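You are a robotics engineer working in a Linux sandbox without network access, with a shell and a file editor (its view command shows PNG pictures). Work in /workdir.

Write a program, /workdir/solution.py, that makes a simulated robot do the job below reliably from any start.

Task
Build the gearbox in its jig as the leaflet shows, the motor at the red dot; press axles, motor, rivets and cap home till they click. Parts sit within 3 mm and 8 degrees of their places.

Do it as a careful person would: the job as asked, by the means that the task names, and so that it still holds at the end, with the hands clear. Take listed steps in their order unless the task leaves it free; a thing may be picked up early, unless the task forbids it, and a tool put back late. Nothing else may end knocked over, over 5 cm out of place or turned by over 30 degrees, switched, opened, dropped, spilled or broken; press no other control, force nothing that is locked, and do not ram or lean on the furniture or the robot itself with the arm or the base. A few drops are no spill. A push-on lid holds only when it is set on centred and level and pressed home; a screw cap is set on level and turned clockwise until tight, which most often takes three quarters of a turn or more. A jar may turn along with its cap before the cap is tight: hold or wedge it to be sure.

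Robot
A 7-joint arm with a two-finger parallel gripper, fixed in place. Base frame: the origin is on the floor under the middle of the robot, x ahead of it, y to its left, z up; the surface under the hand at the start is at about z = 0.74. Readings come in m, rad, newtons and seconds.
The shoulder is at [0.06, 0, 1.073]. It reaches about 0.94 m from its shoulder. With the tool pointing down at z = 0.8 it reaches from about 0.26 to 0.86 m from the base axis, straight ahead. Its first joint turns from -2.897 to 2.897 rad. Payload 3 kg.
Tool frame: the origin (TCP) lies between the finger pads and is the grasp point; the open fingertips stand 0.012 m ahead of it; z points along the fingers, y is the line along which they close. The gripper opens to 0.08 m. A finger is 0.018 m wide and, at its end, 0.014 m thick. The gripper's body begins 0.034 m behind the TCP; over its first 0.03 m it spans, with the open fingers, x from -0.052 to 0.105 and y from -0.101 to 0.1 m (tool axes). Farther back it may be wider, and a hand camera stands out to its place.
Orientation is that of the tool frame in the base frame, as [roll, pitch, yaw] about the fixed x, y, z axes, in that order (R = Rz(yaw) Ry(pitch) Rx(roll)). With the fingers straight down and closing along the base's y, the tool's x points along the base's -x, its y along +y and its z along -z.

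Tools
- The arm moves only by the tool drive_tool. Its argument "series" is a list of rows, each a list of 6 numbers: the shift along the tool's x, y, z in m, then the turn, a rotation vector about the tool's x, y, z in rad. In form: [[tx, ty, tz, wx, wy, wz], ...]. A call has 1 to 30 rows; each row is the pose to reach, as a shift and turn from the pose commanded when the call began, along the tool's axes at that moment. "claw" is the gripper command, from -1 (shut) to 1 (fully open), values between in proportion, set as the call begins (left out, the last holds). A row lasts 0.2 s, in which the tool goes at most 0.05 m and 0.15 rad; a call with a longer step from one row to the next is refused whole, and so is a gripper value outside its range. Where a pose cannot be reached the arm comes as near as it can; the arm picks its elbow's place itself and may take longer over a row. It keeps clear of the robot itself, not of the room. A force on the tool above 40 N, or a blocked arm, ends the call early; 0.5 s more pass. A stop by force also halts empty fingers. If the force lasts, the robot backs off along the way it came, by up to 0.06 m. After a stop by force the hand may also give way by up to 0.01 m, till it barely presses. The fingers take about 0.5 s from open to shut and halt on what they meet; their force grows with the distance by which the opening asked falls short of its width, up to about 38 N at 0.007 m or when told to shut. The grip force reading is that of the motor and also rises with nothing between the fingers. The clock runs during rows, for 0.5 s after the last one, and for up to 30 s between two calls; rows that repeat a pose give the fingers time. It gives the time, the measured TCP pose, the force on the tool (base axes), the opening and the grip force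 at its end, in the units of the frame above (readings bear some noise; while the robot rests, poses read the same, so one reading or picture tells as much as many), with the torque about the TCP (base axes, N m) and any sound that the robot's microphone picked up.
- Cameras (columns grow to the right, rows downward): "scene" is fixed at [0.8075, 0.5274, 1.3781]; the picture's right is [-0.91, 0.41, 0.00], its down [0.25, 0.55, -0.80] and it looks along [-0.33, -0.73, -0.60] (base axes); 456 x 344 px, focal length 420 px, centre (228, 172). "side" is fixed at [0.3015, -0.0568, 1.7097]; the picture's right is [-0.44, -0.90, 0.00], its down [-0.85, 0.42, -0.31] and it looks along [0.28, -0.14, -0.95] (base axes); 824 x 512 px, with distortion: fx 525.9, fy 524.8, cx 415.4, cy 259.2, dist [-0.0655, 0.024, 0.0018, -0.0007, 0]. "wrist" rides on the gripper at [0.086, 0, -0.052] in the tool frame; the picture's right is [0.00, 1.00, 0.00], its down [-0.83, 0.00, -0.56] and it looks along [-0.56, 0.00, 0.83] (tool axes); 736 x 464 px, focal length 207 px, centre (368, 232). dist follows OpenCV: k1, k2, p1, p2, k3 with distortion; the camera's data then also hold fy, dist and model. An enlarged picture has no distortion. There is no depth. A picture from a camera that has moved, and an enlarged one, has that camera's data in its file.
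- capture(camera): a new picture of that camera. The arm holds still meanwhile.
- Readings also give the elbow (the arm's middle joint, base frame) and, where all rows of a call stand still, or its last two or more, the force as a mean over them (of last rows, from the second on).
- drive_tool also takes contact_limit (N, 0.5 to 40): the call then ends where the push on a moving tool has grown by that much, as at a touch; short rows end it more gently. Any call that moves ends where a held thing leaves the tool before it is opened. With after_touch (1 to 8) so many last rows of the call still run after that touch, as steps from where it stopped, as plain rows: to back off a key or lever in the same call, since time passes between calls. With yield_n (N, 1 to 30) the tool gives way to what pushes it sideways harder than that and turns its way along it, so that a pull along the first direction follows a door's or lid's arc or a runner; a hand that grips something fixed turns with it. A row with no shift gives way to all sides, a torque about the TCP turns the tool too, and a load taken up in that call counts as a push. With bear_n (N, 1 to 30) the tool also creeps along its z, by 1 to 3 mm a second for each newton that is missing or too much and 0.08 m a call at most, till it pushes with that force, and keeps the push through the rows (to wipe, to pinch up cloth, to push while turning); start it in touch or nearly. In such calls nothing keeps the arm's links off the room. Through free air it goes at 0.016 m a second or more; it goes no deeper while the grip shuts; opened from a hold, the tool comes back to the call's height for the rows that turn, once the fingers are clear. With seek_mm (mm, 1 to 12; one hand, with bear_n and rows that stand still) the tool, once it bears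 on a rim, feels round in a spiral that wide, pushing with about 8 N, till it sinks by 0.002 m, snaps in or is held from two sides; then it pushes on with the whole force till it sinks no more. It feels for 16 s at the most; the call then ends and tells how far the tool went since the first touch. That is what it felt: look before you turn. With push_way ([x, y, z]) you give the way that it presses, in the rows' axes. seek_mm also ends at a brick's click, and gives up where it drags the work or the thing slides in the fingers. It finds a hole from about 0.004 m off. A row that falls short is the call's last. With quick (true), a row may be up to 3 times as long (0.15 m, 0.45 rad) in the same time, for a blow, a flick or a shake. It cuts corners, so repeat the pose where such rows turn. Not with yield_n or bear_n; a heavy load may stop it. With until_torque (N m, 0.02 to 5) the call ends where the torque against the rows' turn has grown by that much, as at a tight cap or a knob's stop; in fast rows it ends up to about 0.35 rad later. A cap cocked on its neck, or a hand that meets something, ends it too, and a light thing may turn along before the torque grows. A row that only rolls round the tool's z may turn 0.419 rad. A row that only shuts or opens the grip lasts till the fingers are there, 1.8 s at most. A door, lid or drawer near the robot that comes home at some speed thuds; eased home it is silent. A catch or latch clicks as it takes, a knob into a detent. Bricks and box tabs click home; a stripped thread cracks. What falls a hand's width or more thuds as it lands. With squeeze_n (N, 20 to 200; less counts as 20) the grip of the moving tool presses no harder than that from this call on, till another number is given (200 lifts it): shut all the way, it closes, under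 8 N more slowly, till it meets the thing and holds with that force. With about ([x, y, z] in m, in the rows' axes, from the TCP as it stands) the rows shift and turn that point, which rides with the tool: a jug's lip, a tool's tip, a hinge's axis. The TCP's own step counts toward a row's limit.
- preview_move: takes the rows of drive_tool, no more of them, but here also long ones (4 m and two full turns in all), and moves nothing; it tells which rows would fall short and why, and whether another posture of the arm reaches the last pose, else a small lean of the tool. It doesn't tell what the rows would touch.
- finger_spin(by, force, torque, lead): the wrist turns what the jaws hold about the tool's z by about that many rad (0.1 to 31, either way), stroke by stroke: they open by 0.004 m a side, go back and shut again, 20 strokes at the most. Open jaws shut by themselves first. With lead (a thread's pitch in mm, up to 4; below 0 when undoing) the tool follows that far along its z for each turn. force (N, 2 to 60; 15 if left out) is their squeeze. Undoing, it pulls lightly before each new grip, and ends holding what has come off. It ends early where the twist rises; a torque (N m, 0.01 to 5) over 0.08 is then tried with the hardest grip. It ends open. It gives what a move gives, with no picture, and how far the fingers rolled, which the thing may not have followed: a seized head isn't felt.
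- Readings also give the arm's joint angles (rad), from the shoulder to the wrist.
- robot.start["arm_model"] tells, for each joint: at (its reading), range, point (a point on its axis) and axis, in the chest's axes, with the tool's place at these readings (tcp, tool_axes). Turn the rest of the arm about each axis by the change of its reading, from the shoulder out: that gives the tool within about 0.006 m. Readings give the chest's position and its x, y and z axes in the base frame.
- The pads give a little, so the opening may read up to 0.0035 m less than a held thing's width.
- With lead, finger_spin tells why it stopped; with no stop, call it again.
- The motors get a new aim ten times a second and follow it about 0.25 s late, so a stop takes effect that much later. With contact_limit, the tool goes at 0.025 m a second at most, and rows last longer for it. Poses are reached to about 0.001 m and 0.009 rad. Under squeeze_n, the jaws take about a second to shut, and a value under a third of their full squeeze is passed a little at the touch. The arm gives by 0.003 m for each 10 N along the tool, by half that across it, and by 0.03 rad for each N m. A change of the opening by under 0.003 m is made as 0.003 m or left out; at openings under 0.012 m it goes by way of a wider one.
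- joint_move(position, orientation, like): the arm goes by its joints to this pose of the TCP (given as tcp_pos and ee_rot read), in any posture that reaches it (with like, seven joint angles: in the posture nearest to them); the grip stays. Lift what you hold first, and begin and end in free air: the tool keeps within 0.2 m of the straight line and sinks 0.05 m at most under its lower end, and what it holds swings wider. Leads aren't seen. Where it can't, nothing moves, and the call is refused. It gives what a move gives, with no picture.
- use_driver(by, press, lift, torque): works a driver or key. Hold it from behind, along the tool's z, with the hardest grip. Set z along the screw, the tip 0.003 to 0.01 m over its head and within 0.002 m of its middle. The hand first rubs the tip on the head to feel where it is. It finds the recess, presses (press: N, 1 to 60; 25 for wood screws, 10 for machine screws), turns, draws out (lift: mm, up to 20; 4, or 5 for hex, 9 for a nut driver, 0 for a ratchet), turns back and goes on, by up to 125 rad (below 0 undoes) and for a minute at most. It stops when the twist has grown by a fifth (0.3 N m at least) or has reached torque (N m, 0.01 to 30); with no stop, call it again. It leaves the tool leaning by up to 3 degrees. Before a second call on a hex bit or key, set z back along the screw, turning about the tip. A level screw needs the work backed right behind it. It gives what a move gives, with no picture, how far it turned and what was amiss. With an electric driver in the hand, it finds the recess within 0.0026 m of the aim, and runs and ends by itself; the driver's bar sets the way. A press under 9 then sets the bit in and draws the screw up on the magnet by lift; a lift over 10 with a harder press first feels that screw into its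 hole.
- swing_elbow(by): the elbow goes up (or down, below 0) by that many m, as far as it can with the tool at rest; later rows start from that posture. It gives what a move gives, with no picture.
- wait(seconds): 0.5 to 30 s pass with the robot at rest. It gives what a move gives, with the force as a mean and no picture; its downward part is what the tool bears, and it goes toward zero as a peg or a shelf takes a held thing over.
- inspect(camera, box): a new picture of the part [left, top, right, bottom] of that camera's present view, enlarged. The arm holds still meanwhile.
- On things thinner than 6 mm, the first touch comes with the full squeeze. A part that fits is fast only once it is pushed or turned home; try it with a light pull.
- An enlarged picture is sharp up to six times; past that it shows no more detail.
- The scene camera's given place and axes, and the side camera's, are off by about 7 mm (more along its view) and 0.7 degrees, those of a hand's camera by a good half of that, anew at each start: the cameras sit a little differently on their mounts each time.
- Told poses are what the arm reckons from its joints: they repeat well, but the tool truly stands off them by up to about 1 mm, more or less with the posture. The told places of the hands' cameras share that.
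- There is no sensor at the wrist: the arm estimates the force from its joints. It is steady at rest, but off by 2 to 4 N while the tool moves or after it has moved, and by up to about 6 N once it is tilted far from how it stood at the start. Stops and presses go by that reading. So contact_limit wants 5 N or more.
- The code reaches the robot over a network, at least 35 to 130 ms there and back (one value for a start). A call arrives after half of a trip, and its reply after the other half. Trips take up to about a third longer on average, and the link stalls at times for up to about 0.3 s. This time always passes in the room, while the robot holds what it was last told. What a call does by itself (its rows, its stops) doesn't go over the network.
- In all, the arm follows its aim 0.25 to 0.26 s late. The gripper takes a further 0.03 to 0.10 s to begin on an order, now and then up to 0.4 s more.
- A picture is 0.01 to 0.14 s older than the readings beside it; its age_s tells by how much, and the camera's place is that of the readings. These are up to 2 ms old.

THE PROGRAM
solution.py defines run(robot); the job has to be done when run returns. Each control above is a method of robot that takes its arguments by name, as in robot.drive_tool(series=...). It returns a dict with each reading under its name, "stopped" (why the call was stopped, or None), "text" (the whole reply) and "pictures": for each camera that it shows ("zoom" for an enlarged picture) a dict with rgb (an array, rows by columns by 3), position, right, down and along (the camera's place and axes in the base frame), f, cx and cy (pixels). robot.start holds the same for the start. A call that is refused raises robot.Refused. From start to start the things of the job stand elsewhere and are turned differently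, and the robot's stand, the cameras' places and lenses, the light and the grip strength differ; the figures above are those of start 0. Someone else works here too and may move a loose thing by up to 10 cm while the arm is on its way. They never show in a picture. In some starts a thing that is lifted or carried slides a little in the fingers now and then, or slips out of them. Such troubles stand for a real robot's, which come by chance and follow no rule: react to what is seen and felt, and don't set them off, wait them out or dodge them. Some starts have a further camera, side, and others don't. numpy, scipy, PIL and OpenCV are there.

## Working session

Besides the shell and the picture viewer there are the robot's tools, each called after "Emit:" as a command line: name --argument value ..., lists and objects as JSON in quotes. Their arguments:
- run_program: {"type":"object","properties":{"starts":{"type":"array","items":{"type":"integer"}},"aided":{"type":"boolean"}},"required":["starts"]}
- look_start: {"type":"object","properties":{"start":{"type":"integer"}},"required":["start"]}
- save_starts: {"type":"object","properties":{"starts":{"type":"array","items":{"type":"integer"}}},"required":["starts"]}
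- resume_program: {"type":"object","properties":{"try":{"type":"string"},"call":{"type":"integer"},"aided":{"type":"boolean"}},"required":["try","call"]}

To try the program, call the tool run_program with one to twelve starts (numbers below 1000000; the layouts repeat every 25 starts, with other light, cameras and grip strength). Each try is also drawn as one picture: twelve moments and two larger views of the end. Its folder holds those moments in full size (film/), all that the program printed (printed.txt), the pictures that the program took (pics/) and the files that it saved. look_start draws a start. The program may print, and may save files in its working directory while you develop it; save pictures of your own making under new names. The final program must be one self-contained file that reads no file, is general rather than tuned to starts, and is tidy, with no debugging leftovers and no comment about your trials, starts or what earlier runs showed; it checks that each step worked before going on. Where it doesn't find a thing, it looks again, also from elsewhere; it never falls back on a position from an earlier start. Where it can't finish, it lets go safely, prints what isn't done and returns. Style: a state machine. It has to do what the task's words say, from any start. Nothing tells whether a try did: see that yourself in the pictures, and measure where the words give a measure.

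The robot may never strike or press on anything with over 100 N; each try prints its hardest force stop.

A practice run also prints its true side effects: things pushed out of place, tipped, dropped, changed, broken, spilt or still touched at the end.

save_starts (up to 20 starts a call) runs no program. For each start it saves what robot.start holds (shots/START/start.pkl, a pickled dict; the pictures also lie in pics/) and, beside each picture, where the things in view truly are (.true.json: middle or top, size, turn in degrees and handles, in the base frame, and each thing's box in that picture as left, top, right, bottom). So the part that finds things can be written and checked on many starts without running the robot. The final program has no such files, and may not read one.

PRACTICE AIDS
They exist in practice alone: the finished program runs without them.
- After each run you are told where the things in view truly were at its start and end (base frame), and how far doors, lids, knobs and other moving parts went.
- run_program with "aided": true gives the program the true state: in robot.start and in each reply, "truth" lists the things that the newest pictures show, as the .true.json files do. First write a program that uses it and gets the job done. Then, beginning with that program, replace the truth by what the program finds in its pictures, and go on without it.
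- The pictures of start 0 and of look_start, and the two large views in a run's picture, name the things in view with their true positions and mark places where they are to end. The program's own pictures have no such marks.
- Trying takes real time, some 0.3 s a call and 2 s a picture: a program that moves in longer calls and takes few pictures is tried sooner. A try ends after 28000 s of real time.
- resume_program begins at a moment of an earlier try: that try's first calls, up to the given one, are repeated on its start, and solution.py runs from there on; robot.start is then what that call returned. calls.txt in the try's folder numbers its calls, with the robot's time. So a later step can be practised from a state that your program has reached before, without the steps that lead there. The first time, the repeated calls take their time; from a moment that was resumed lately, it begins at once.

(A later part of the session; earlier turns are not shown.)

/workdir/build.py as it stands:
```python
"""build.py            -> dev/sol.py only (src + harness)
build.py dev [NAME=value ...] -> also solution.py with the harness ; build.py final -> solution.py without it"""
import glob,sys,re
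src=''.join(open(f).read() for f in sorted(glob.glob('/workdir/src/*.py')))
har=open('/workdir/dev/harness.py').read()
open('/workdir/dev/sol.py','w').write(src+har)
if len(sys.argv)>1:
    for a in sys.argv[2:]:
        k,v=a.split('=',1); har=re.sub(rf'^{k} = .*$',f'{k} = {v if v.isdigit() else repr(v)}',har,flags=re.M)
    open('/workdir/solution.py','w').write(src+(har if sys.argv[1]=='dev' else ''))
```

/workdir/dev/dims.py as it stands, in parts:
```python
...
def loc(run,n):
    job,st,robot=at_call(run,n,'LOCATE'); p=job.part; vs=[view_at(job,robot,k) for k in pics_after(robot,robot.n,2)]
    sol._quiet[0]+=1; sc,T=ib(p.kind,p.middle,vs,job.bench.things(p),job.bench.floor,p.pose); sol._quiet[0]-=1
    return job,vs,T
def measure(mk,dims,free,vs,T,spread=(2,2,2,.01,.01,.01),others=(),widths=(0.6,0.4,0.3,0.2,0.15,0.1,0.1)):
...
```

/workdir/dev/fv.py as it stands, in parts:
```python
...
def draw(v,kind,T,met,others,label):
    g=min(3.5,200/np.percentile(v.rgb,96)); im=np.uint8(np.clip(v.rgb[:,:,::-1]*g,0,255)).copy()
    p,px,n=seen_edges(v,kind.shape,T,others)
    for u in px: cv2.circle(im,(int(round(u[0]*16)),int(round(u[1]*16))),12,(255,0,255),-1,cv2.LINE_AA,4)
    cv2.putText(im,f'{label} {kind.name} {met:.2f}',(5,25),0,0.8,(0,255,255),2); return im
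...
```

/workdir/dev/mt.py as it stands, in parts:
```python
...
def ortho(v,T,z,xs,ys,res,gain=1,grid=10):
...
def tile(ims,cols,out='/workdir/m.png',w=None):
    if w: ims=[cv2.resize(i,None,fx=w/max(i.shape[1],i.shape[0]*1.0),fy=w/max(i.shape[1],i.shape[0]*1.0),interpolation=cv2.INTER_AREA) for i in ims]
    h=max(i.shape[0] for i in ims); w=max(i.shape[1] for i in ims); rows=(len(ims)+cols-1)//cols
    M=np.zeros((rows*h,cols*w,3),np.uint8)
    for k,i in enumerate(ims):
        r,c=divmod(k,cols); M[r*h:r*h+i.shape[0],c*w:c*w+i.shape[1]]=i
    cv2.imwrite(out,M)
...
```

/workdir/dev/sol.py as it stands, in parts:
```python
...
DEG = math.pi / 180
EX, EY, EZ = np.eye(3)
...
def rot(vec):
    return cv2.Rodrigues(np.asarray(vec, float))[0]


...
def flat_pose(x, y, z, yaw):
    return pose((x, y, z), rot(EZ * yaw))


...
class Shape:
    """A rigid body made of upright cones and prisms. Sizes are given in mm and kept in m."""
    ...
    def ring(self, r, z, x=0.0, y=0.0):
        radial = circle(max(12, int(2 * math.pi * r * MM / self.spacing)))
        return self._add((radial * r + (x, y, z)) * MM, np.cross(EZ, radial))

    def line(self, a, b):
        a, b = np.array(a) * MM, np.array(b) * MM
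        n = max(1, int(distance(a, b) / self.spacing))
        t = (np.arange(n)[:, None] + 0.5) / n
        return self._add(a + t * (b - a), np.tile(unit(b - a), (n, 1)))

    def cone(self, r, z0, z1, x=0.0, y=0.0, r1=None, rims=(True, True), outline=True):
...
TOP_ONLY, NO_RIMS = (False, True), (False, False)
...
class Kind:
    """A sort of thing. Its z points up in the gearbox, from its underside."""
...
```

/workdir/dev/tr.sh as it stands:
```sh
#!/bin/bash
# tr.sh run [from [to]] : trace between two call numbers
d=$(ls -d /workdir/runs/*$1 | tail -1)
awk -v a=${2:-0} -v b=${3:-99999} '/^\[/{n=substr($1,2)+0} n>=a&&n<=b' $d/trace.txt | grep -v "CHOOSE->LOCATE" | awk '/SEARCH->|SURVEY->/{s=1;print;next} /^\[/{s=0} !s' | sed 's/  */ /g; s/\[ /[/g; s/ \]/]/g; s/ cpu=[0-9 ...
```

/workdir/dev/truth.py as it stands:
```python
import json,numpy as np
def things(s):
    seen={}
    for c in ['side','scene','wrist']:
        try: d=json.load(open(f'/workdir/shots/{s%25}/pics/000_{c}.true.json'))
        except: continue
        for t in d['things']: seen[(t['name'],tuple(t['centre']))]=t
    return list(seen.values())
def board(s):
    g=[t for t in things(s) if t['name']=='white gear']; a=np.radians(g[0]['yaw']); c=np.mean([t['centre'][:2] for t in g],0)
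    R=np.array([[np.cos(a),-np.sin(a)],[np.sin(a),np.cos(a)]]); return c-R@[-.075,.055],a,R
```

```bash
cd /workdir; W=150 dev/tr.sh 017_start0 210 520; cat dev/x2.py; cat runs/019_start0/printed.txt | head -40; cat dev/t21.py
```

```text
[210] CHECK->CHOOSE white gear b=[-262.18 -82.09 29.54] t0 t=349
 fit white gear met=0.43 d=[-0.01 -0.18 0.15] r=[1.63 -2.34 0.01]
 fit white gear met=0.43 d=[0.02 -0.17 -0.04] r=[1.67 -2.29 0.01]
[211] LOCATE->PLAN output gear b=[26.68 -19.38 22.31] t0 t=354
 identify output gear score=0.65 d=[-1.17 0.58 2.15] tilt=0
[215] PLAN->PICK output gear b=[26.68 -19.38 22.31] t0 goal=seat cost=0.0 w=7.8 rough=False tilt 0->0 lift=0.0 mid=[0. -0. 12.5] t=354
[215] PICK->CARRY output gear b=[26.68 -19.38 22.31] t0 gap=7.1 t=366
 fit output gear met=0.63 d=[-0.08 0.22 -0.04] r=[-0.15 -0.62 0.]
[221] CARRY->INSERT output gear b=[-237.8 -82.31 71.78] t0 seat[0.56 25.43 0.03] t=371
 fit case met=0.73 d=[-0.09 -0.87 0.12] r=[0.11 0.04 0.04]
 fit output gear met=0.43 d=[0.13 0.13 0.46] r=[0.97 -0.1 0.01]
 fit output gear met=0.44 d=[-0.38 0.13 0.72] r=[1.07 -1.76 -0.]
[225] INSERT->RELEASE output gear b=[-237.8 -82.31 71.78] t0 seat[0.56 25.43 0.03] t=374
[226] RELEASE->CHECK output gear b=[-237.61 -82.68 47.04] t0 seat[0.35 0.69 0.18] t=377
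[228] CHECK->CHOOSE output gear b=[-237.29 -82.53 46.35] t0 t=377
 fit output gear met=0.64 d=[-0.15 0.16 0.11] r=[-0.07 -0.98 -0.]
 fit output gear met=0.64 d=[-0.14 0.16 -0.59] r=[-0.07 -0.98 -0.]
[229] LOCATE->PLAN motor b=[-159.1 -60.5 9.59] t32 t=382
 identify motor score=0.45 d=[7.73 -3.76 -3.55] tilt=32
[233] PLAN->PICK motor b=[-159.1 -60.5 9.59] t32 goal=seat cost=1.3 w=20.0 rough=False tilt 16->16 lift=4.0 mid=[-3.87 -0. 17.77] t=382
[233] PICK->LOCATE motor b=[-159.1 -60.5 9.59] t32 gap=25.8 t=395
 fit motor met=0.34 d=[-1.77 0.33 -0.04] r=[-0.08 -0.06 1.83]
 #238 ['claw=-1.0'] p=[635.7 -69.6 772.9] F=[-5. -2. 16.] 
[240] LOCATE->PLAN motor b=[-167.91 -55.49 10.44] t71 t=400
 identify motor score=0.64 d=[4.87 8.88 0.85] tilt=71
[244] PLAN->PICK motor b=[-167.91 -55.49 10.44] t71 goal=seat cost=3.2 w=20.0 rough=False tilt 34->37 lift=2.0 mid=[-5.83 -0. 18.58] t=400
[244] PICK->CARRY motor b=[-167.91 -55.49 10.44] t71 gap=18.4 t=415
 fit motor met=0.83 d=[0.29 1.34 0.24] r=[-0.27 0.19 -0.26]
[250] CARRY->INSERT motor b=[-331.46 -81.54 51.58] t0 seat[1.18 20.11 0.05] t=424
 fit case met=0.76 d=[-1.49 0.7 -0.4] r=[-0.09 -0.06 -0.09]
 fit motor met=0.63 d=[-0.09 -0.35 0.01] r=[-0.77 0.41 0.57]
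 fit motor met=0.51 d=[1.26 2.85 4.22] r=[5.68 -4.13 4.1]
[254] INSERT->RELEASE motor b=[-331.46 -81.54 51.58] t0 seat[1.18 20.11 0.05] t=426
[255] RELEASE->CHECK motor b=[-331.38 -82.65 33.48] t0 seat[0.66 2.01 0.16] t=429
[257] CHECK->PLAN motor b=[-331.78 -82.79 34.55] t2 seat[0.34 3.08 2.25] t=429
 fit motor met=0.68 d=[-0.22 -0.25 3.08] r=[-2.16 -0.63 0.11]
 fit motor met=0.68 d=[-0.23 -0.22 1.23] r=[-2.25 -0.63 0.22]
[258] PLAN->PICK motor b=[-331.78 -82.79 34.55] t2 seat[0.34 3.08 2.25] goal=home cost=1.1 w=20.0 rough=False tilt 4->4 lift=0.0 mid=[1.85 -0. 22.52] 
[258] PICK->INSERT motor b=[-331.78 -82.79 34.55] t2 seat[0.34 3.08 2.25] gap=18.0 t=444
 fit motor met=0.76 d=[0.53 1.06 -0.26] r=[0.11 -0.18 0.91]
[264] INSERT->PRESS motor b=[-331.78 -82.79 34.55] t2 seat[0.34 3.08 2.25] t=446
 #265 ['contact_limit=7'] row 3: the force on the tool p=[621.1 102.2 797.3] F=[-1. 0. 0.] 
[265] PRESS->RELEASE motor b=[-331.78 -82.79 34.55] t2 seat[0.34 3.08 2.25] t=449
 #266 [] p=[620.9 102. 797.1] F=[-1. 0. 7.] 
 #267 [] snap p=[621.1 102.3 795.9] F=[-2. -0. 14.] 
[268] RELEASE->CHECK motor b=[-332.78 -81.61 32.99] t0 seat[1.21 1.53 0.87] t=452
[270] CHECK->PLAN motor b=[-332.46 -82.04 33.37] t0 seat[0.67 1.9 1.54] t=452
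 fit motor met=0.70 d=[0.5 0.44 1.89] r=[0.28 0.06 1.54]
 fit motor met=0.70 d=[0.51 0.44 0.37] r=[0.3 0.03 1.51]
[271] PLAN->PICK motor b=[-332.46 -82.04 33.37] t0 seat[0.67 1.9 1.54] goal=home cost=1.1 w=20.0 rough=False tilt 4->4 lift=0.0 mid=[1.85 0. 22.52] t=
[271] PICK->INSERT motor b=[-332.46 -82.04 33.37] t0 seat[0.67 1.9 1.54] gap=18.0 t=461
 fit motor met=0.77 d=[0.34 0.45 -0.3] r=[0.3 -0.15 -0.31]
[276] INSERT->PRESS motor b=[-332.46 -82.04 33.37] t0 seat[0.67 1.9 1.54] t=462
[277] PRESS->RELEASE motor b=[-332.46 -82.04 33.37] t0 seat[0.67 1.9 1.54] t=470
 #278 [] p=[620.8 101.3 795.3] F=[-2. -0. 12.] 
 #279 [] p=[620.8 101.4 795.2] F=[-2. 0. 20.] 
 #280 [] p=[620.8 101.4 795.1] F=[-4. 2. 28.] 
 #281 [] p=[620.8 101.4 795.] F=[-3. 1. 32.] 
 #282 [] p=[620.7 101.4 795.] F=[-5. 1. 37.] 
 #283 [] p=[620.7 101.3 795.3] F=[-2. 0. 6.] 
[283] RELEASE->CHECK motor b=[-332.95 -82.03 32.97] t0 seat[1.07 1.5 1.24] t=473
[285] CHECK->PLAN motor b=[-332.34 -81.9 33.2] t0 seat[0.73 1.73 2.2] t=473
 fit motor met=0.69 d=[0.65 0.32 1.73] r=[-0.31 0.42 2.14]
 fit motor met=0.69 d=[0.65 0.32 0.23] r=[-0.31 0.43 2.16]
[286] PLAN->PICK motor b=[-332.34 -81.9 33.2] t0 seat[0.73 1.73 2.2] goal=home cost=1.1 w=20.0 rough=False tilt 4->4 lift=0.0 mid=[1.85 -0. 22.52] t=4
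[286] PICK->INSERT motor b=[-332.34 -81.9 33.2] t0 seat[0.73 1.73 2.2] gap=18.0 t=481
 fit motor met=0.76 d=[0.31 0.52 -0.23] r=[0.26 -0.12 -0.9]
[291] INSERT->PRESS motor b=[-332.34 -81.9 33.2] t0 seat[0.73 1.73 2.2] t=482
[292] PRESS->RELEASE motor b=[-332.34 -81.9 33.2] t0 seat[0.73 1.73 2.2] t=489
 #293 [] p=[620.8 101.6 795.5] F=[-1. 1. 11.] 
 #294 [] p=[620.8 101.6 795.4] F=[-2. 0. 19.] 
 #295 [] p=[620.8 101.6 795.3] F=[-4. 2. 28.] 
 #296 [] p=[620.8 101.6 795.2] F=[-4. 1. 34.] 
[297] RELEASE->CHECK motor b=[-332.72 -81.72 32.77] t0 seat[1.09 1.3 1.13] t=492
[299] CHECK->PLAN motor b=[-332.35 -81.76 33.03] t1 seat[0.86 1.56 2.51] t=492
 fit motor met=0.71 d=[0.79 0.34 1.55] r=[-0.01 0.6 2.45]
 fit motor met=0.71 d=[0.8 0.34 0.26] r=[0.02 0.59 2.44]
[300] PLAN->PICK motor b=[-332.35 -81.76 33.03] t1 seat[0.86 1.56 2.51] goal=seat cost=1.2 w=20.0 rough=False tilt 8->8 lift=2.0 mid=[1.98 0. 21.07] t
[300] PICK->CARRY motor b=[-332.35 -81.76 33.03] t1 seat[0.86 1.56 2.51] gap=18.4 t=503
 fit motor met=0.77 d=[-0.09 0.62 -0.21] r=[0.24 -0.09 -1.05]
[306] CARRY->INSERT motor b=[-332.32 -82.9 50.92] t0 seat[5.76 15.49 1.42] t=507
 fit case met=0.46 d=[-0.43 -5.37 4.01] r=[-0.05 -0.26 -1.3]
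 fit motor met=0.66 d=[-0.2 -0.43 0.02] r=[0.28 0.01 -0.35]
 fit motor met=0.65 d=[-0.17 -0.7 0.16] r=[0.2 -0.02 -0.67]
[310] INSERT->RELEASE motor b=[-332.32 -82.9 50.92] t0 seat[5.76 15.49 1.42] t=510
[311] RELEASE->CHECK motor b=[-326.37 -82.17 37.64] t0 seat[0.36 2.21 0.29] t=513
[313] CHECK->CHOOSE motor b=[-326.64 -81.93 35.43] t0 t=513
 fit motor met=0.72 d=[-0.55 0.4 -1.13] r=[-2.47 -0.26 -0.5]
 fit motor met=0.73 d=[-0.56 0.41 -3.33] r=[-2.48 -0.23 -0.48]
[314] LOCATE->PLAN red sleeve b=[-466.67 -243.58 7.64] t0 t=518
 identify red sleeve score=0.68 d=[0.46 0.68 -1.02] tilt=0
[318] PLAN->PICK red sleeve b=[-466.67 -243.58 7.64] t0 goal=seat cost=0.4 w=9.0 rough=False tilt 0->0 lift=0.0 mid=[0. 0. 9.5] t=518
[318] PICK->CARRY red sleeve b=[-466.67 -243.58 7.64] t0 gap=8.8 t=529
 fit red sleeve met=0.54 d=[0.18 -0.11 0.06] r=[-0.27 -0.39 0.]
[324] CARRY->INSERT red sleeve b=[-304.81 -82.67 66.9] t0 seat[0.9 31.32 2.88] t=535
 fit case met=0.79 d=[-1.05 -0.39 0.04] r=[-2.7 0.32 -0.47]
 fit red sleeve met=0.58 d=[0.24 0.99 -0.05] r=[-0.46 0.29 -0.01]
 fit red sleeve met=0.73 d=[-0.82 -2.41 3.16] r=[-5.89 1.32 -0.07]
[328] INSERT->CARRY red sleeve b=[-304.81 -82.67 66.9] t0 seat[0.9 31.32 2.88] t=558
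 #329 ['contact_limit=7'] row 6: the force on the tool p=[621.5 76.3 804.9] F=[1. 1. 2.] 
 #330 [] p=[620.6 75.9 804.4] F=[1. 2. 6.] 
 #331 [] p=[620.1 75.9 804.2] F=[0. 3. 9.] 
 #332 [] p=[619.8 75.9 804.2] F=[0. 2. 9.] 
 #335 ['contact_limit=7'] row 4: the force on the tool p=[620.7 75.4 798.7] F=[0. 1. 1.] 
 #336 [] p=[620.8 75.5 798.5] F=[-0. -0. 6.] 
 #337 [] p=[620.9 75.1 798.] F=[-0. -0. 8.] 
 #338 [] p=[620.9 75.2 797.9] F=[-0. -0. 8.] 
 #339 [] p=[620.7 75.1 797.1] F=[-0. -0. 10.] 
 #341 ['contact_limit=7'] row 6: the force on the tool p=[621.2 75. 796.7] F=[0. 1. 1.] 
[345] CARRY->INSERT red sleeve b=[-304.9 -83.65 64.79] t3 seat[0.95 29.24 0.54] t=562
 fit case met=0.63 d=[0.97 0.53 0.14] r=[-0.33 0.3 0.39]
 fit red sleeve met=0.74 d=[-0.02 -0.07 0.05] r=[-0.07 -0.09 0.01]
 fit red sleeve met=0.70 d=[-0.37 -1.72 0.87] r=[8.96 -1.65 0.03]
[349] INSERT->RELEASE red sleeve b=[-304.9 -83.65 64.79] t3 seat[0.95 29.24 0.54] t=566
[350] RELEASE->CHECK red sleeve b=[-304.85 -82.5 37.17] t3 seat[0.43 1.62 0.08] t=570
[352] CHECK->PLAN red sleeve b=[-305.01 -82.78 38.6] t1 seat[0.2 3.06 2.33] t=570
 fit red sleeve met=0.73 d=[-0.03 -0.2 3.06] r=[2.2 -0.77 0.03]
 fit red sleeve met=0.73 d=[-0.04 -0.21 1.44] r=[2.18 -0.81 0.03]
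[353] PLAN->PICK red sleeve b=[-305.01 -82.78 38.6] t1 seat[0.2 3.06 2.33] goal=home cost=0.4 w=9.0 rough=False tilt 0->0 lift=0.0 mid=[-1.5 0. 9.5] t
[353] PICK->INSERT red sleeve b=[-305.01 -82.78 38.6] t1 seat[0.2 3.06 2.33] gap=8.5 t=578
 fit red sleeve met=0.74 d=[-0.81 0.11 0.26] r=[-0.26 -0.52 -0.]
[358] INSERT->RELEASE red sleeve b=[-305.01 -82.78 38.6] t1 seat[0.2 3.06 2.33] t=602
 #359 ['contact_limit=7'] row 3: the force on the tool p=[619.4 72.4 788.4] F=[-1. -1. 1.] 
 #360 [] p=[619. 72.8 788.3] F=[-1. 0. 7.] 
 #361 [] p=[618.9 73. 788.3] F=[-1. 0. 9.] 
 #363 ['bear_n=8', 'seek_mm=2'] p=[616.8 73.8 786.5] F=[1. -1. 8.] [-0.0023, 0.0011, -0.0019]
 #364 ['contact_limit=7'] p=[616.8 73.8 786.4] F=[-1. 0. 11.] 
[364] RELEASE->CHECK red sleeve b=[-306.55 -85.49 36.77] t1 seat[3.05 1.23 3.39] t=605
[366] CHECK->PLAN red sleeve b=[-305.38 -83.01 36.63] t4 seat[0.31 1.09 1.11] t=605
 fit red sleeve met=0.49 d=[-0.27 0.17 1.09] r=[-1.11 0.01 0.01]
 fit red sleeve met=0.49 d=[-0.23 0.15 -0.08] r=[-0.92 0.15 -0.]
[367] PLAN->PICK red sleeve b=[-305.38 -83.01 36.63] t4 seat[0.31 1.09 1.11] goal=home cost=0.4 w=9.0 rough=False tilt 0->0 lift=0.0 mid=[-0. 0. 9.5] 
[367] PICK->INSERT red sleeve b=[-305.38 -83.01 36.63] t4 seat[0.31 1.09 1.11] gap=8.8 t=614
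 fit red sleeve met=0.66 d=[-1.24 0.73 0.26] r=[0.37 -0.17 0.]
[372] INSERT->RELEASE red sleeve b=[-305.38 -83.01 36.63] t4 seat[0.31 1.09 1.11] t=616
[373] RELEASE->CHECK red sleeve b=[-306.26 -84.38 36.79] t1 seat[1.95 1.25 3.67] t=618
[375] CHECK->PLAN red sleeve b=[-305.36 -83.29 36.92] t6 seat[0.57 1.37 4.85] t=618
 fit red sleeve met=0.41 d=[-0.85 0.26 0.56] r=[0.22 1.37 -0.08]
 fit red sleeve met=0.46 d=[-0.55 0.15 0.12] r=[0.28 4.84 -0.25]
[376] PLAN->PICK red sleeve b=[-305.36 -83.29 36.92] t6 seat[0.57 1.37 4.85] goal=aside cost=9.6 w=10.1 rough=True tilt 0->0 lift=2.0 mid=[0. 0. 6.18]
[376] PICK->CARRY red sleeve b=[-305.36 -83.29 36.92] t6 seat[0.57 1.37 4.85] gap=8.8 t=631
 fit red sleeve met=0.58 d=[-0.81 0.55 0.02] r=[-0.25 -0.53 0.54]
[382] CARRY->INSERT red sleeve b=[-120.84 -197.89 19.83] t6 t=635
[383] INSERT->RELEASE red sleeve b=[-120.84 -197.89 19.83] t6 t=638
 #384 ['contact_limit=7'] row 9: the force on the tool p=[507.9 -112.2 757.5] F=[-0. -0. 1.] 
[384] RELEASE->LOCATE red sleeve b=[-120.94 -198.08 11.33] t6 t=640
[386] LOCATE->PLAN red sleeve b=[-120.05 -195.69 8.05] t0 t=644
 identify red sleeve score=0.69 d=[2.41 -0.86 -3.29] tilt=0
[390] PLAN->PICK red sleeve b=[-120.05 -195.69 8.05] t0 goal=seat cost=0.4 w=9.0 rough=False tilt 0->3 lift=0.0 mid=[-0. -0. 9.5] t=644
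[390] PICK->CARRY red sleeve b=[-120.05 -195.69 8.05] t0 gap=8.8 t=656
 fit red sleeve met=0.55 d=[-0.11 0.29 0.] r=[0.16 -0.1 -0.]
[396] CARRY->INSERT red sleeve b=[-305.57 -82.37 65.39] t3 seat[0.28 32.19 0.77] t=664
 fit case met=0.48 d=[0.67 0.17 -2.7] r=[0.68 -0.32 0.52]
 fit red sleeve met=0.52 d=[0.37 1.62 0.09] r=[-0.19 0.14 -0.02]
 fit red sleeve met=0.71 d=[-0.79 -2.48 3.95] r=[1.36 -0.34 0.02]
[400] INSERT->CARRY red sleeve b=[-305.57 -82.37 65.39] t3 seat[0.28 32.19 0.77] t=689
 #401 ['contact_limit=7'] row 6: the force on the tool p=[622.9 77.8 803.1] F=[1. -0. 2.] 
 #402 [] p=[622.1 77.2 802.7] F=[1. 0. 9.] 
 #403 [] p=[622.1 77.2 802.7] F=[1. 1. 9.] 
 #404 [] p=[622.2 77.1 802.7] F=[1. 1. 11.] 
 #406 ['bear_n=8', 'seek_mm=2'] p=[620.6 76.5 802.7] F=[-1. 0. 10.] [-0.0024, -0.0008, -0.0001]
[407] CARRY->INSERT red sleeve b=[-305.63 -82.59 62.57] t2 seat[0.67 29.93 1.17] t=693
 fit case met=0.54 d=[0.58 -0.05 -1.23] r=[1.26 -0. 0.76]
 fit red sleeve met=0.75 d=[0. -0.05 -0.04] r=[0.13 0.06 -0.]
 fit red sleeve met=0.75 d=[0.01 -0.06 -0.03] r=[0.33 0.15 -0.]
[411] INSERT->CARRY red sleeve b=[-305.63 -82.59 62.57] t2 seat[0.67 29.93 1.17] t=718
 #412 ['contact_limit=7'] row 5: the force on the tool p=[622.9 77.5 802.9] F=[-1. -0. 4.] 
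 #413 [] p=[621.5 77.7 802.6] F=[-1. -0. 7.] 
 #414 [] p=[622. 77.4 802.4] F=[-1. -0. 11.] 
 #415 [] p=[622.2 77.2 802.2] F=[-1. -0. 13.] 
 #417 ['bear_n=8', 'seek_mm=2'] p=[622.6 79.7 802.3] F=[-0. 0. 10.] [-0.0003, 0.0023, -0.0002]
[418] CARRY->INSERT red sleeve b=[-304.63 -82.47 62.49] t1 seat[0.88 29.44 0.89] t=722
 fit case met=0.57 d=[-0.26 0.52 0.09] r=[0.62 0.26 0.13]
 fit red sleeve met=0.75 d=[-0.05 -0.07 0.02] r=[0.03 -0.04 0.]
 fit red sleeve met=0.61 d=[-0.74 -2.65 2.32] r=[2.64 -0.46 0.02]
[422] INSERT->RELEASE red sleeve b=[-304.63 -82.47 62.49] t1 seat[0.88 29.44 0.89] t=745
 #423 ['contact_limit=7'] row 5: the force on the tool p=[622.2 78. 803.1] F=[-0. 1. 3.] 
 #424 [] p=[621.7 77.7 802.8] F=[-0. 1. 7.] 
 #425 [] p=[622. 77.6 802.7] F=[-1. 1. 11.] 
 #427 ['bear_n=8', 'seek_mm=2'] p=[622.8 78.9 802.8] F=[-0. 1. 9.] [-0.0001, 0.0014, -0.0001]
[427] RELEASE->CHECK red sleeve b=[-306.87 -81.31 56.95] t0 seat[1.8 23.9 0.39] t=748
[429] CHECK->CHOOSE red sleeve b=[-305.51 -82.5 33.05] t1 t=748
 fit red sleeve met=0.57 d=[-0.43 0.05 -1.36] r=[0.23 -0.4 0.]
 fit red sleeve met=0.35 d=[0.07 -0.02 1.06] r=[1.39 2.09 -0.02]
[430] LOCATE->PLAN yellow sleeve b=[122.85 18.81 12.03] t0 t=755
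 identify yellow sleeve score=0.61 d=[-0.98 0.42 -0.11] tilt=0
[434] PLAN->PICK yellow sleeve b=[122.85 18.81 12.03] t0 goal=seat cost=0.3 w=9.0 rough=False tilt 0->1 lift=0.0 mid=[-0. -0. 6.8] t=755
[434] PICK->CARRY yellow sleeve b=[122.85 18.81 12.03] t0 gap=9.2 t=766
 fit yellow sleeve met=0.41 d=[0.13 0.21 0.12] r=[0.12 0.03 0.]
[440] CARRY->INSERT yellow sleeve b=[-281.74 -82.74 61.05] t1 seat[1.87 25.58 0.36] t=772
 fit case met=0.48 d=[0.25 2.14 0.15] r=[0.37 0.03 -0.05]
 fit yellow sleeve met=0.52 d=[0.14 0.24 0.1] r=[-0.18 0.19 -0.]
 fit yellow sleeve met=0.71 d=[-2.42 -2.41 2.98] r=[1.84 -1.71 -0.]
[444] INSERT->CARRY yellow sleeve b=[-281.74 -82.74 61.05] t1 seat[1.87 25.58 0.36] t=797
 #445 ['contact_limit=7'] row 5: the force on the tool p=[624.6 55.4 798.] F=[-0. -0. 2.] 
 #446 [] p=[623.8 55.1 797.9] F=[-0. -0. 8.] 
 #447 [] p=[624.1 54.3 797.8] F=[-0. -1. 10.] 
 #448 [] p=[623.8 54.5 797.7] F=[-0. -1. 11.] 
 #450 ['bear_n=8', 'seek_mm=2'] p=[624.1 56.5 797.7] F=[1. -1. 9.] [-0.0001, 0.0016, -0.0001]
[451] CARRY->INSERT yellow sleeve b=[-283.52 -83.26 61.28] t1 seat[2.5 25.92 0.49] t=801
 fit case met=0.65 d=[-0.17 2.37 -0.12] r=[0.09 -0.16 0.]
 fit yellow sleeve met=0.70 d=[0.03 -0.03 0.02] r=[-0.03 0.03 -0.]
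 fit yellow sleeve met=0.70 d=[0.01 -0.06 0.03] r=[-0.15 0.13 0.]
[455] INSERT->CARRY yellow sleeve b=[-283.52 -83.26 61.28] t1 seat[2.5 25.92 0.49] t=826
 #456 ['contact_limit=7'] row 5: the force on the tool p=[624.2 57.2 798.] F=[-1. 1. 2.] 
 #457 [] p=[623.4 57.3 797.9] F=[-1. 1. 7.] 
 #458 [] p=[623.5 57.3 797.9] F=[-1. 1. 9.] 
 #459 [] p=[623.8 57.1 797.9] F=[-1. 1. 12.] 
 #461 ['bear_n=8', 'seek_mm=2'] p=[623.4 56.4 797.9] F=[0. 1. 8.] [-0.0012, -0.0011, 0.0]
[462] CARRY->INSERT yellow sleeve b=[-285.99 -82.17 60.97] t0 seat[0.42 25.65 0.26] t=831
 fit case met=0.66 d=[0.17 -0.08 -0.05] r=[0.06 -0.03 -0.]
 fit yellow sleeve met=0.70 d=[0.05 -0.01 -0.01] r=[-0.04 0.01 -0.]
 fit yellow sleeve met=0.70 d=[0.03 -0. -0.01] r=[-0.15 0.06 0.]
[466] INSERT->RELEASE yellow sleeve b=[-285.99 -82.17 60.97] t0 seat[0.42 25.65 0.26] t=853
 #467 ['contact_limit=7'] row 4: the force on the tool p=[623.6 57. 798.] F=[0. 0. 2.] 
 #468 [] p=[623.2 57. 798.] F=[0. 1. 6.] 
 #469 [] p=[623.9 57.3 797.9] F=[0. 0. 10.] 
 #471 ['bear_n=8', 'seek_mm=2'] p=[623. 57.2 797.9] F=[1. -0. 8.] [-0.0017, 0.0, 0.0]
[471] RELEASE->CHECK yellow sleeve b=[-286.15 -82.94 53.84] t0 seat[0.46 18.52 0.32] t=857
[473] CHECK->LOCATE yellow sleeve b=[-286.15 -82.94 53.84] t0 seat[0.46 18.52 0.32] t=857
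 fit yellow sleeve met=0.31 d=[0.04 -0.05 -0.52] r=[-0.25 -0.17 0.]
 fit yellow sleeve met=0.35 d=[-0.08 0.08 1.68] r=[0.42 -0.23 0.]
[474] LOCATE->SEARCH yellow sleeve b=[-286.15 -82.94 53.84] t0 seat[0.46 18.52 0.32] t=862
 identify yellow sleeve score=0.18 d=[1.41 15.24 1.9] tilt=30
[478] SEARCH->CHOOSE yellow sleeve b=[-286.15 -82.94 53.84] t0 seat[0.46 18.52 0.32] plate[113 -140 11]; roller[-144 -12 11]; cap[152 -66 11]; yellow 
[496] LOCATE->PLAN yellow sleeve b=[-317.58 -63.49 25.18] t70 t=900
 identify yellow sleeve score=0.61 d=[-0.57 -2.23 1.39] tilt=70
[500] PLAN->CHOOSE yellow sleeve b=[-317.58 -63.49 25.18] t70 t=900
[500] LOCATE->PLAN yellow sleeve b=[-317.77 -63.57 25.42] t70 t=908
 identify yellow sleeve score=0.52 d=[-0.08 0.19 0.23] tilt=70
[504] PLAN->CHOOSE yellow sleeve b=[-317.77 -63.57 25.42] t70 t=908
[504] LOCATE->PLAN yellow sleeve b=[-317.77 -63.52 25.45] t70 t=915
 identify yellow sleeve score=0.56 d=[0.05 -0. 0.03] tilt=70
[508] PLAN->CHOOSE yellow sleeve b=[-317.77 -63.52 25.45] t70 t=915
[508] LOCATE->PLAN yellow sleeve b=[-317.82 -63.52 25.41] t69 t=922
 identify yellow sleeve score=0.54 d=[0. 0.05 -0.03] tilt=69
[512] PLAN->CHOOSE yellow sleeve b=[-317.82 -63.52 25.41] t69 t=922
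[512] LOCATE->SEARCH yellow sleeve b=[-317.82 -63.52 25.41] t69 t=930
 identify yellow sleeve score=0.55 d=[0.02 -0.12 -0.1] tilt=110
[516] SEARCH->CHOOSE yellow sleeve b=[-317.82 -63.52 25.41] t69 plate[113 -139 11]; roller[-144 -11 12]; cap[152 -65 11]; yellow sleeve[-320 -63 25]; 
def experiment(job, arm, robot):
    tool = job.move.spot @ inv(job.held)
    arm.creep(moved(tool, EZ*16*MM), 7, 1.2*MM); P(arm, 'mid'); base = arm.aim
    for way in (EX, EY):
        for d in (0.7, 1.4, 2.1, 2.8, 0):
            arm.drive([moved(base, -way*d*MM)]*2, loaded=True); P(arm, d)
    arm.creep(moved(tool, EZ*1*MM), 7, 1.2*MM); P(arm, 'low'); base = arm.aim
    for d in (0.7, 1.4, 2.1, -0.7, -1.4, -2.1, 0):
        arm.drive([moved(base, -EX*d*MM)]*2, loaded=True); P(arm, d)
mid [621.4  79.4 789.9] [-1.1  0.3  0.7] [ 0.11 -0.17  0.11]  
0.7 [620.9  79.4 789.8] [-1.   0.3  0.6] [ 0.11 -0.22  0.1 ]  
1.4 [620.   79.6 789.8] [-1.  -0.5  0.5] [ 0.14 -0.25  0.1 ]  
2.1 [620.   79.6 789.8] [-0.9 -0.5  0.6] [ 0.14 -0.24  0.1 ]  
2.8 [618.8  80.  789.7] [-1.1  0.3  0.9] [ 0.17 -0.26  0.12] pop 
0 [621.6  79.8 789.8] [-1.1  0.1  1. ] [ 0.12 -0.21  0.08]  
0.7 [621.   78.9 789.9] [-0.6  0.   1.4] [ 0.14 -0.15  0.06]  
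1.4 [621.3  78.5 789.9] [-0.4 -0.3  1.7] [ 0.19 -0.09  0.05]  
2.1 [620.9  77.4 790. ] [-0.4  0.3  1.3] [ 0.15 -0.09  0.08]  
2.8 [620.9  77.5 789.9] [-0.4  0.2  1.3] [ 0.15 -0.09  0.08]  
0 [622.   79.4 789.9] [-0.3  0.   1.4] [ 0.14 -0.12  0.09]  
low [621.4  79.1 775. ] [-0.4 -0.4  3.1] [0.08 0.07 0.18]  
0.7 [620.6  79.1 775. ] [ 0.4 -1.2  2.4] [0.06 0.06 0.18]  
1.4 [620.6  79.2 775.1] [ 0.3 -1.1  2.6] [0.06 0.06 0.17]  
2.1 [619.9  79.4 775.2] [ 1.2 -1.7  2.2] [0.06 0.01 0.14]  
-0.7 [621.4  79.2 774.9] [-2.3 -0.6  2.2] [ 0.01 -0.03  0.11]  
-1.4 [621.7  79.2 775. ] [-3.8 -1.3  3. ] [-0.02 -0.01  0.11]  
-2.1 [621.7  79.1 774.9] [-6.6 -0.6  3.6] [0.   0.02 0.11]  
0 [621.6  79.1 774.8] [-2.4 -1.9  2.1] [-0.04 -0.04  0.12]  
from dims import *
from sol import _LOG
ims=[]; run='017_start0'
for n in (46,65,104,167,221,250,396,440):
    job,st,robot=at_call(run,n,'CARRY'); vs=[view_at(job,robot,k) for k in pics_after(robot,robot.n,2)]
    p=job.part; p.pose=vs[0].tool@job.held
    if n==46: jig=job.bench.jig.pose
    job.bench.jig.pose=jig; t=time.time()
    for sel in ([0],[1],[0,1]): C,met=job.bench.register([vs[i] for i in sel],p)
    print(n,p.kind.name,round((time.time()-t)/3,2),' |'.join(_LOG).replace('register','').replace('   ','')); _LOG.clear()
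    if n>=250:
        S=Shape().include(JIG.shape,(0,0,-8))
        for s in STEPS[:len(job.bench.built)]: S.include(s.kind.shape,s.seat,not s.kind.shelf)
        for v in vs: v.pose=C@v.pose; ims.append(draw(v,Kind('all',S),job.bench.seat(STEPS[0]),met,[p.solid],str(n)))
for n in (270,285,306):
    job,st,robot=at_call(run,n,'CHECK'); v=view_at(job,robot,pics_after(robot,robot.n,1)[0]); job.bench.jig.pose=jig
    C,met=job.bench.register([v],job.part); v.pose=C@v.pose; seat=job.bench.seat(job.step)
    T,m=base([v],job.part.kind,seat,(.5,.5,2,1,1,2),(1,.6,.4,.25,.15)); print(job.part.kind.name,_LOG[-1],m,(inv(seat)@T)[:3,3]*1000)
tile(ims,2,w=736)
```

```bash
cd /workdir; for d in runs/014* runs/017* runs/016*; do echo $d $(wc -l < $d/calls.txt) $(ls $d/pics | wc -l); ls -l --time-style=full-iso $d | awk '{print $7,$9}' | sed -n 2,12p | cut -c1-8,19- | tr '\n' ' '; echo; done; ls -l --time-style=full-iso runs/017_start0/snaps | awk '{print $7,$9}' | sed -n '2p;$p'; du -sh runs; df -h /workdir | tail -1; cat dev/mt.py dev/truth.py | head -70
```

```text
runs/014_start100 35 40
00:00:00 calls.txt 02:32:07 film 00:00:00 film.png 02:32:03 log.pkl 02:32:03 pics 02:32:03 printed.txt 02:31:33 solution.py 02:32:03 start.pkl 
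runs/014_start101 22 28
00:00:00 calls.txt 02:31:55 film 00:00:00 film.png 02:31:51 log.pkl 02:31:51 pics 02:31:51 printed.txt 02:31:33 solution.py 02:31:51 start.pkl 
runs/014_start102 22 28
00:00:00 calls.txt 02:31:53 film 00:00:00 film.png 02:31:50 log.pkl 02:31:50 pics 02:31:50 printed.txt 02:31:32 solution.py 02:31:50 start.pkl 
runs/014_start110 22 28
00:00:00 calls.txt 02:31:54 film 00:00:00 film.png 02:31:50 log.pkl 02:31:50 pics 02:31:50 printed.txt 02:31:32 solution.py 02:31:50 start.pkl 
runs/017_start0 555 330
00:00:00 calls.txt 03:37:59 film 00:00:00 film.png 03:37:40 log.pkl 03:37:38 pics 03:37:40 printed.txt 03:37:39 snaps 03:20:53 solution.py 03:20:54 start.pkl 03:37:40 trace.txt 
runs/016_start0 158 122
00:00:00 calls.txt 03:17:02 film 00:00:00 film.png 03:16:48 log.pkl 03:16:45 pics 03:16:48 printed.txt 03:16:46 snaps 03:12:11 solution.py 03:12:12 start.pkl 03:16:48 trace.txt 
03:20:54.690160421 0000_SURVEY.pkl
03:37:39.155618620 0554_SEARCH.pkl
512M	runs
/dev/vda        252G  2.1G   80G   3% /
import sys; sys.path.insert(0,'/workdir/dev')
from sol import *
import pickle
np.set_printoptions(precision=3,suppress=True,linewidth=170)
def load(*runs,fix=None):
    V={}
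    for r in runs:
        for e in pickle.load(open(f'/workdir/runs/{r}/log.pkl','rb')):
            v=View(e['pic']); v.T=e['T']; v.gap=e['gap']; v.q=e['q']; V[e['name']]=v
            if fix is not None: v.pose=v.told@fix
    return V
def ortho(v,T,z,xs,ys,res,gain=1,grid=10):
    X,Y=np.meshgrid(np.arange(xs[0],xs[1],res),np.arange(ys[1],ys[0],-res))
    P=apply(T,np.dstack([X,Y,0*X+z])*MM)
    im=sample(v.rgb,v.project(P))[:,:,::-1]
    im=np.clip(im*float(gain),0,255).astype(np.uint8).copy()
    for x in range(int(np.ceil(xs[0]/grid))*grid,int(xs[1])+1,grid):
        for y in range(int(np.ceil(ys[0]/grid))*grid,int(ys[1])+1,grid):
            c=(int(round((x-xs[0])/res)),int(round((ys[1]-y)/res)))
            cv2.drawMarker(im,c,(0,255,255) if x and y else (255,0,255),0,5,1)
    return im
def overlay(v,items,gain=1,up=1,crop=False):
    im=np.clip(v.rgb[:,:,::-1]*float(gain),0,255).astype(np.uint8).copy()
    im=cv2.resize(im,None,fx=up,fy=up,interpolation=cv2.INTER_CUBIC); allp=[]
    for k,(s,T) in enumerate(items):
        p,px,n=seen_edges(v,s,T,[o for j,o in enumerate(items) if j!=k])
        for u in (px+0.5)*up-0.5: cv2.circle(im,(int(round(u[0]*16)),int(round(u[1]*16))),10,(255,0,255),-1,cv2.LINE_AA,4); allp.append(u)
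    if crop and allp:
        a=np.maximum(np.min(allp,0)-30,0).astype(int); b=(np.max(allp,0)+30).astype(int); im=im[a[1]:b[1],a[0]:b[0]]
    return im
def tile(ims,cols,out='/workdir/m.png',w=None):
    if w: ims=[cv2.resize(i,None,fx=w/max(i.shape[1],i.shape[0]*1.0),fy=w/max(i.shape[1],i.shape[0]*1.0),interpolation=cv2.INTER_AREA) for i in ims]
    h=max(i.shape[0] for i in ims); w=max(i.shape[1] for i in ims); rows=(len(ims)+cols-1)//cols
    M=np.zeros((rows*h,cols*w,3),np.uint8)
    for k,i in enumerate(ims):
        r,c=divmod(k,cols); M[r*h:r*h+i.shape[0],c*w:c*w+i.shape[1]]=i
    cv2.imwrite(out,M)
def fit_dims(make,dims,free,views,T,widths,fixfree=False,fix=np.eye(4),Tspread=(3,3,3,.01,.01,3),jit=0.3):
    """dims are refitted by rebuilding the shape; each view has a small shift of its own"""
    dims=dict(dims); sp=np.r_[np.array(Tspread[:3])*MM,np.array(Tspread[3:])*DEG]
    nv=len(views); n=12+3*nv+len(free); x=np.zeros(n)
    spread=np.r_[sp,np.full(3,5e-3 if fixfree else 1e-7),np.full(3,1e-2 if fixfree else 1e-7),np.full(3*nv,jit*MM),np.full(len(free),2.0)]
    def cam(x,k): return moved(views[k].told@fix@nudged(np.eye(4),x[6:12]),x[12+3*k:15+3*k])
    def D(x): return {**dims,**{f:dims[f]+x[12+3*nv+i] for i,f in enumerate(free)}}
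    for w in widths:
        S=make(D(x)); Ss=[make(D(x+1e-6*np.eye(n)[12+3*nv+i])) for i in range(len(free))]
        G=[]
        for k,v in enumerate(views):
            To=nudged(T,x[:6]); C=cam(x,k); pts,px,nr=seen_edges(v,S,To,(),C)
            if len(pts)<4: continue
            eye=apply(inv(To),C[:3,3]); allp=S.edges(eye)[0]
            idx=[int(np.argmin(((allp-p)**2).sum(1))) for p in pts]
            J=np.zeros((len(pts),n))
            for i in list(range(12))+list(range(12+3*k,15+3*k)):
                y=x+1e-6*np.eye(n)[i]; J[:,i]=((v.pixels(apply(inv(cam(y,k))@nudged(T,y[:6]),pts))-px)*nr).sum(1)/1e-6
            for i,s in enumerate(Ss):
                a=s.edges(eye)[0]
                if len(a)==len(allp): J[:,12+3*nv+i]=((v.pixels(apply(inv(C)@To,a[idx]))-px)*nr).sum(1)/1e-6
            sc=v.f*MM/np.median(apply(inv(C)@To,pts)[:,2]); sg=max(w*sc,1.)
            G.append((J,*edge_peaks(v,px,nr,2.5*sg),np.full(len(pts),sg)))
        J,pk,st,sg=(np.concatenate(g) for g in zip(*G)); step=np.zeros(n)
        for _ in range(5):
            lk=st*np.exp(-.5*((pk-(J@step)[:,None])/sg[:,None])**2); W=lk/(lk.sum(1,keepdims=True)+.25)
            A=J.T@(J*(W.sum(1)/sg**2)[:,None])+np.diag(spread**-2.); step=np.linalg.solve(A,J.T@((W*pk).sum(1)/sg**2)-x/spread**2)
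        x=x+step
    sd=np.sqrt(np.diag(np.linalg.inv(A)))
    print('met',round(lk.max(1).mean(),2),' '.join(f'{f}={D(x)[f]:.2f}({sd[12+3*nv+i]:.2f})' for i,f in enumerate(free)))
    To=nudged(T,x[:6]); print('pose',To[:3,3]*1000,rotvec(To)/DEG,'jitter max',np.abs(x[12:12+3*nv]*1000).max().round(2))
    if fixfree: print('fix',x[6:9]*1000,x[9:12]/DEG,'sd',sd[6:9]*1000,sd[9:12]/DEG)
    for k,v in enumerate(views): v.pose=cam(x,k)
```

```bash
cd /workdir; python build.py; cd dev; cat > t22.py <<'E'
from dims import *
ims=[]
for n in (157,175,211):
    job,vs,T=loc('017_start0',n)
    for z,r in ((3,21),(7.5,9)):
        if n==211 and z>3: continue
        ims.append(ortho(vs[0],T,z,(-r,r),(-r,r),r/280,1.2,grid=100))
tile(ims,3)
E
python t22.py
```

```text
(no output)
```

View /workdir/m.png

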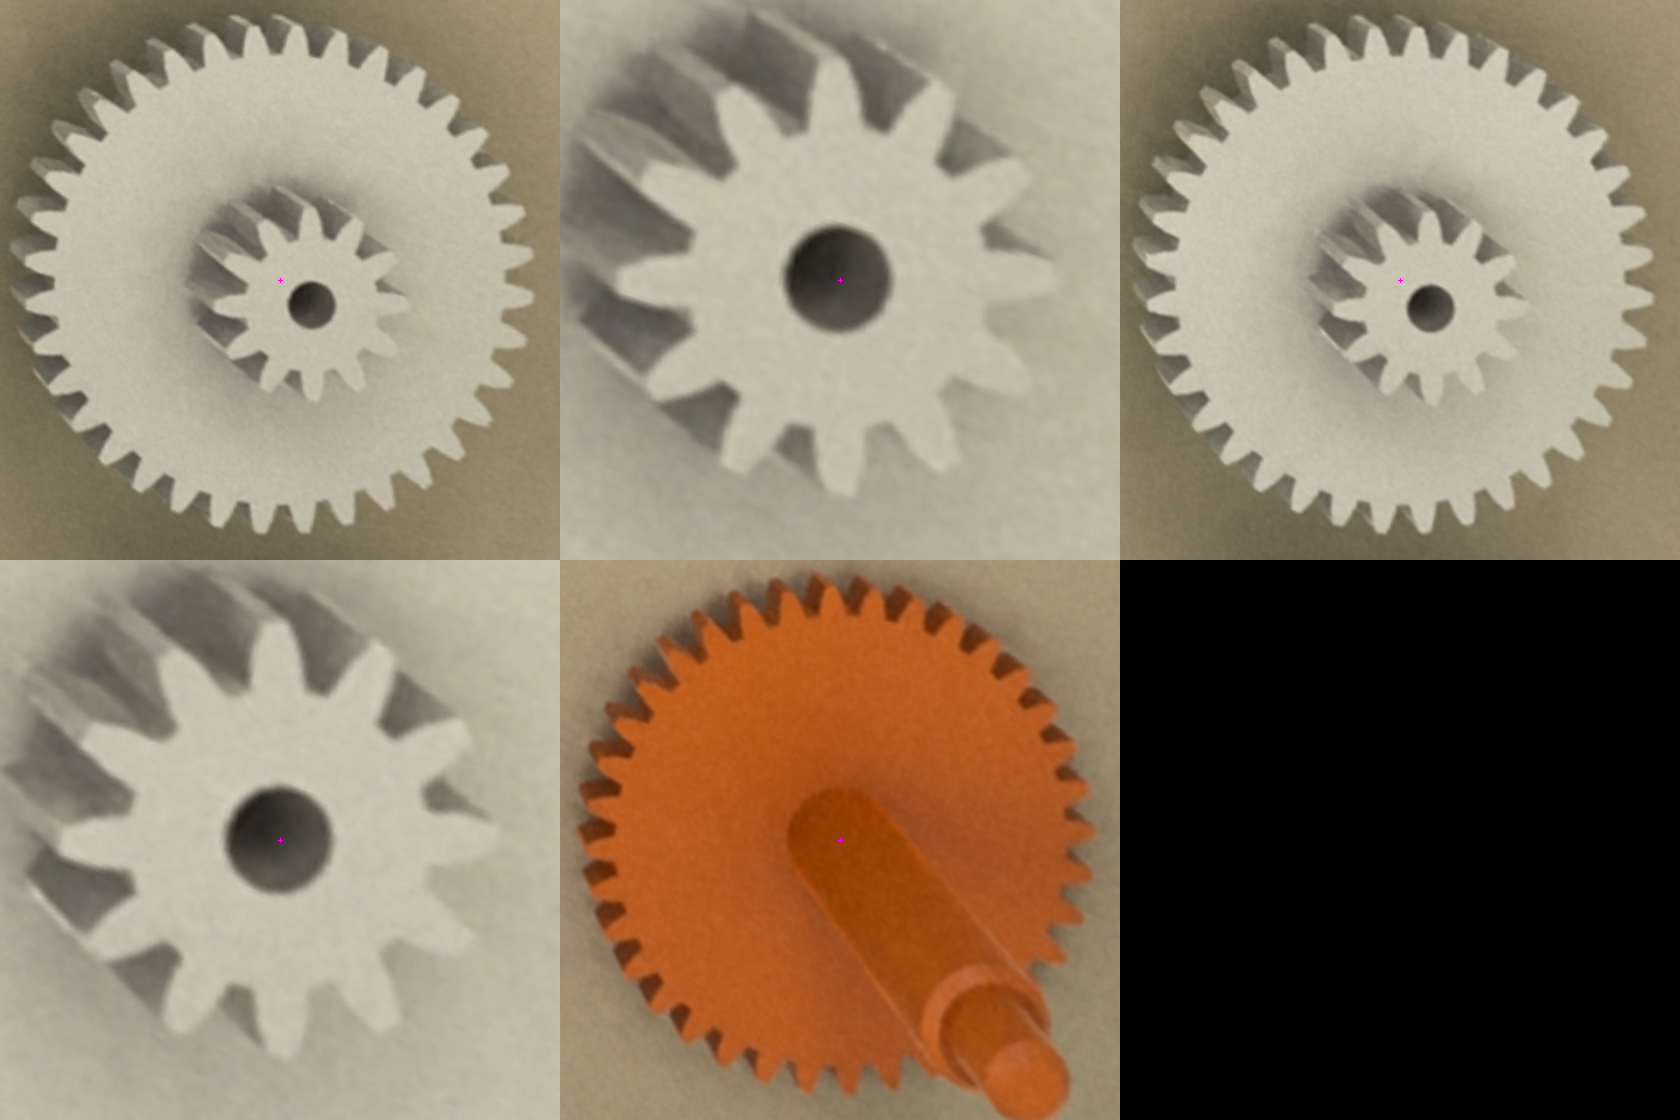

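```bash
cd /workdir/dev; cat > t23.py <<'E'
from dims import *
def teeth(S,count,z0,z1,ph,root,pitch,tip,w0,w1,w2,bottom=True):
    prof=[(root,-w0),(pitch,-w1),(tip,-w2),(tip,w2),(pitch,w1),(root,w0)]
    pts=np.array([rot(EZ*(2*math.pi*(k+ph)/count))@(r,w,0) for k in range(count) for r,w in prof])
    for i,(a,b) in enumerate(zip(pts,np.roll(pts,-1,0))):
        S.line(a+z1*EZ,b+z1*EZ)
        if i%6==2 and bottom: S.line(a+z0*EZ,b+z0*EZ)
    return S
def mk(d):
    S=Shape(0.8).cone(16.75,0,3,outline=False,rims=NO_RIMS).cone(4.75,3,7.5,outline=False,rims=NO_RIMS).ring(d['bore'],d['h'])
    teeth(S,36,0,3,0.5,d['R0'],18,d['R2'],d['W0'],d['W1'],d['W2']); teeth(S,12,3,d['h'],d['ph'],d['r0'],6,d['r2'],d['w0'],d['w1'],d['w2'],False); return S
D=dict(bore=1.7,h=7.5,R0=16.75,R2=19,W0=.95,W1=.72,W2=.35,ph=0,r0=4.75,r2=7,w0=.8,w1=.72,w2=.3)
ims=[]
for n in (157,175,193):
    job,vs,T=loc('017_start0',n); K=Kind('g',mk(D),7.5)
    T,met=max((base(vs,K,T@flat_pose(0,0,0,a*DEG),(.5,.5,.5,.01,.01,3),(.5,.35,.25,.15)) for a in np.arange(0,30,3.33)),key=lambda f:f[1]); print(met,end=' ')
    d,T=measure(mk,D,['bore','h','R0','R2','W0','W1','W2','ph','r0','r2','w0','w1','w2'],vs,T,(1,1,1,.5,.5,2),widths=(.2,.15,.1,.1)); print()
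ims=[draw(v,Kind('g',mk(d)),T,0,[],'') for v in vs]; tile(ims,2)
E
python t23.py
```

```text
0.7382423201425972 met 0.79 {'bore': 1.72, 'h': 7.5, 'R0': 16.87, 'R2': 19.08, 'W0': 1.0, 'W1': 0.79, 'W2': 0.37, 'ph': 0.0, 'r0': 4.8, 'r2': 7.03, 'w0': 0.84, 'w1': 0.8, 'w2': 0.36} 
0.8550494331888684 met 0.86 {'bore': 1.71, 'h': 7.5, 'R0': 16.79, 'R2': 18.98, 'W0': 1.0, 'W1': 0.76, 'W2': 0.35, 'ph': 0.0, 'r0': 4.78, 'r2': 7.01, 'w0': 0.84, 'w1': 0.79, 'w2': 0.34} 
0.8038756335692235 met 0.86 {'bore': 1.72, 'h': 7.52, 'R0': 16.86, 'R2': 19.07, 'W0': 1.0, 'W1': 0.78, 'W2': 0.37, 'ph': -0.0, 'r0': 4.79, 'r2': 7.07, 'w0': 0.85, 'w1': 0.81, 'w2': 0.34} 
```

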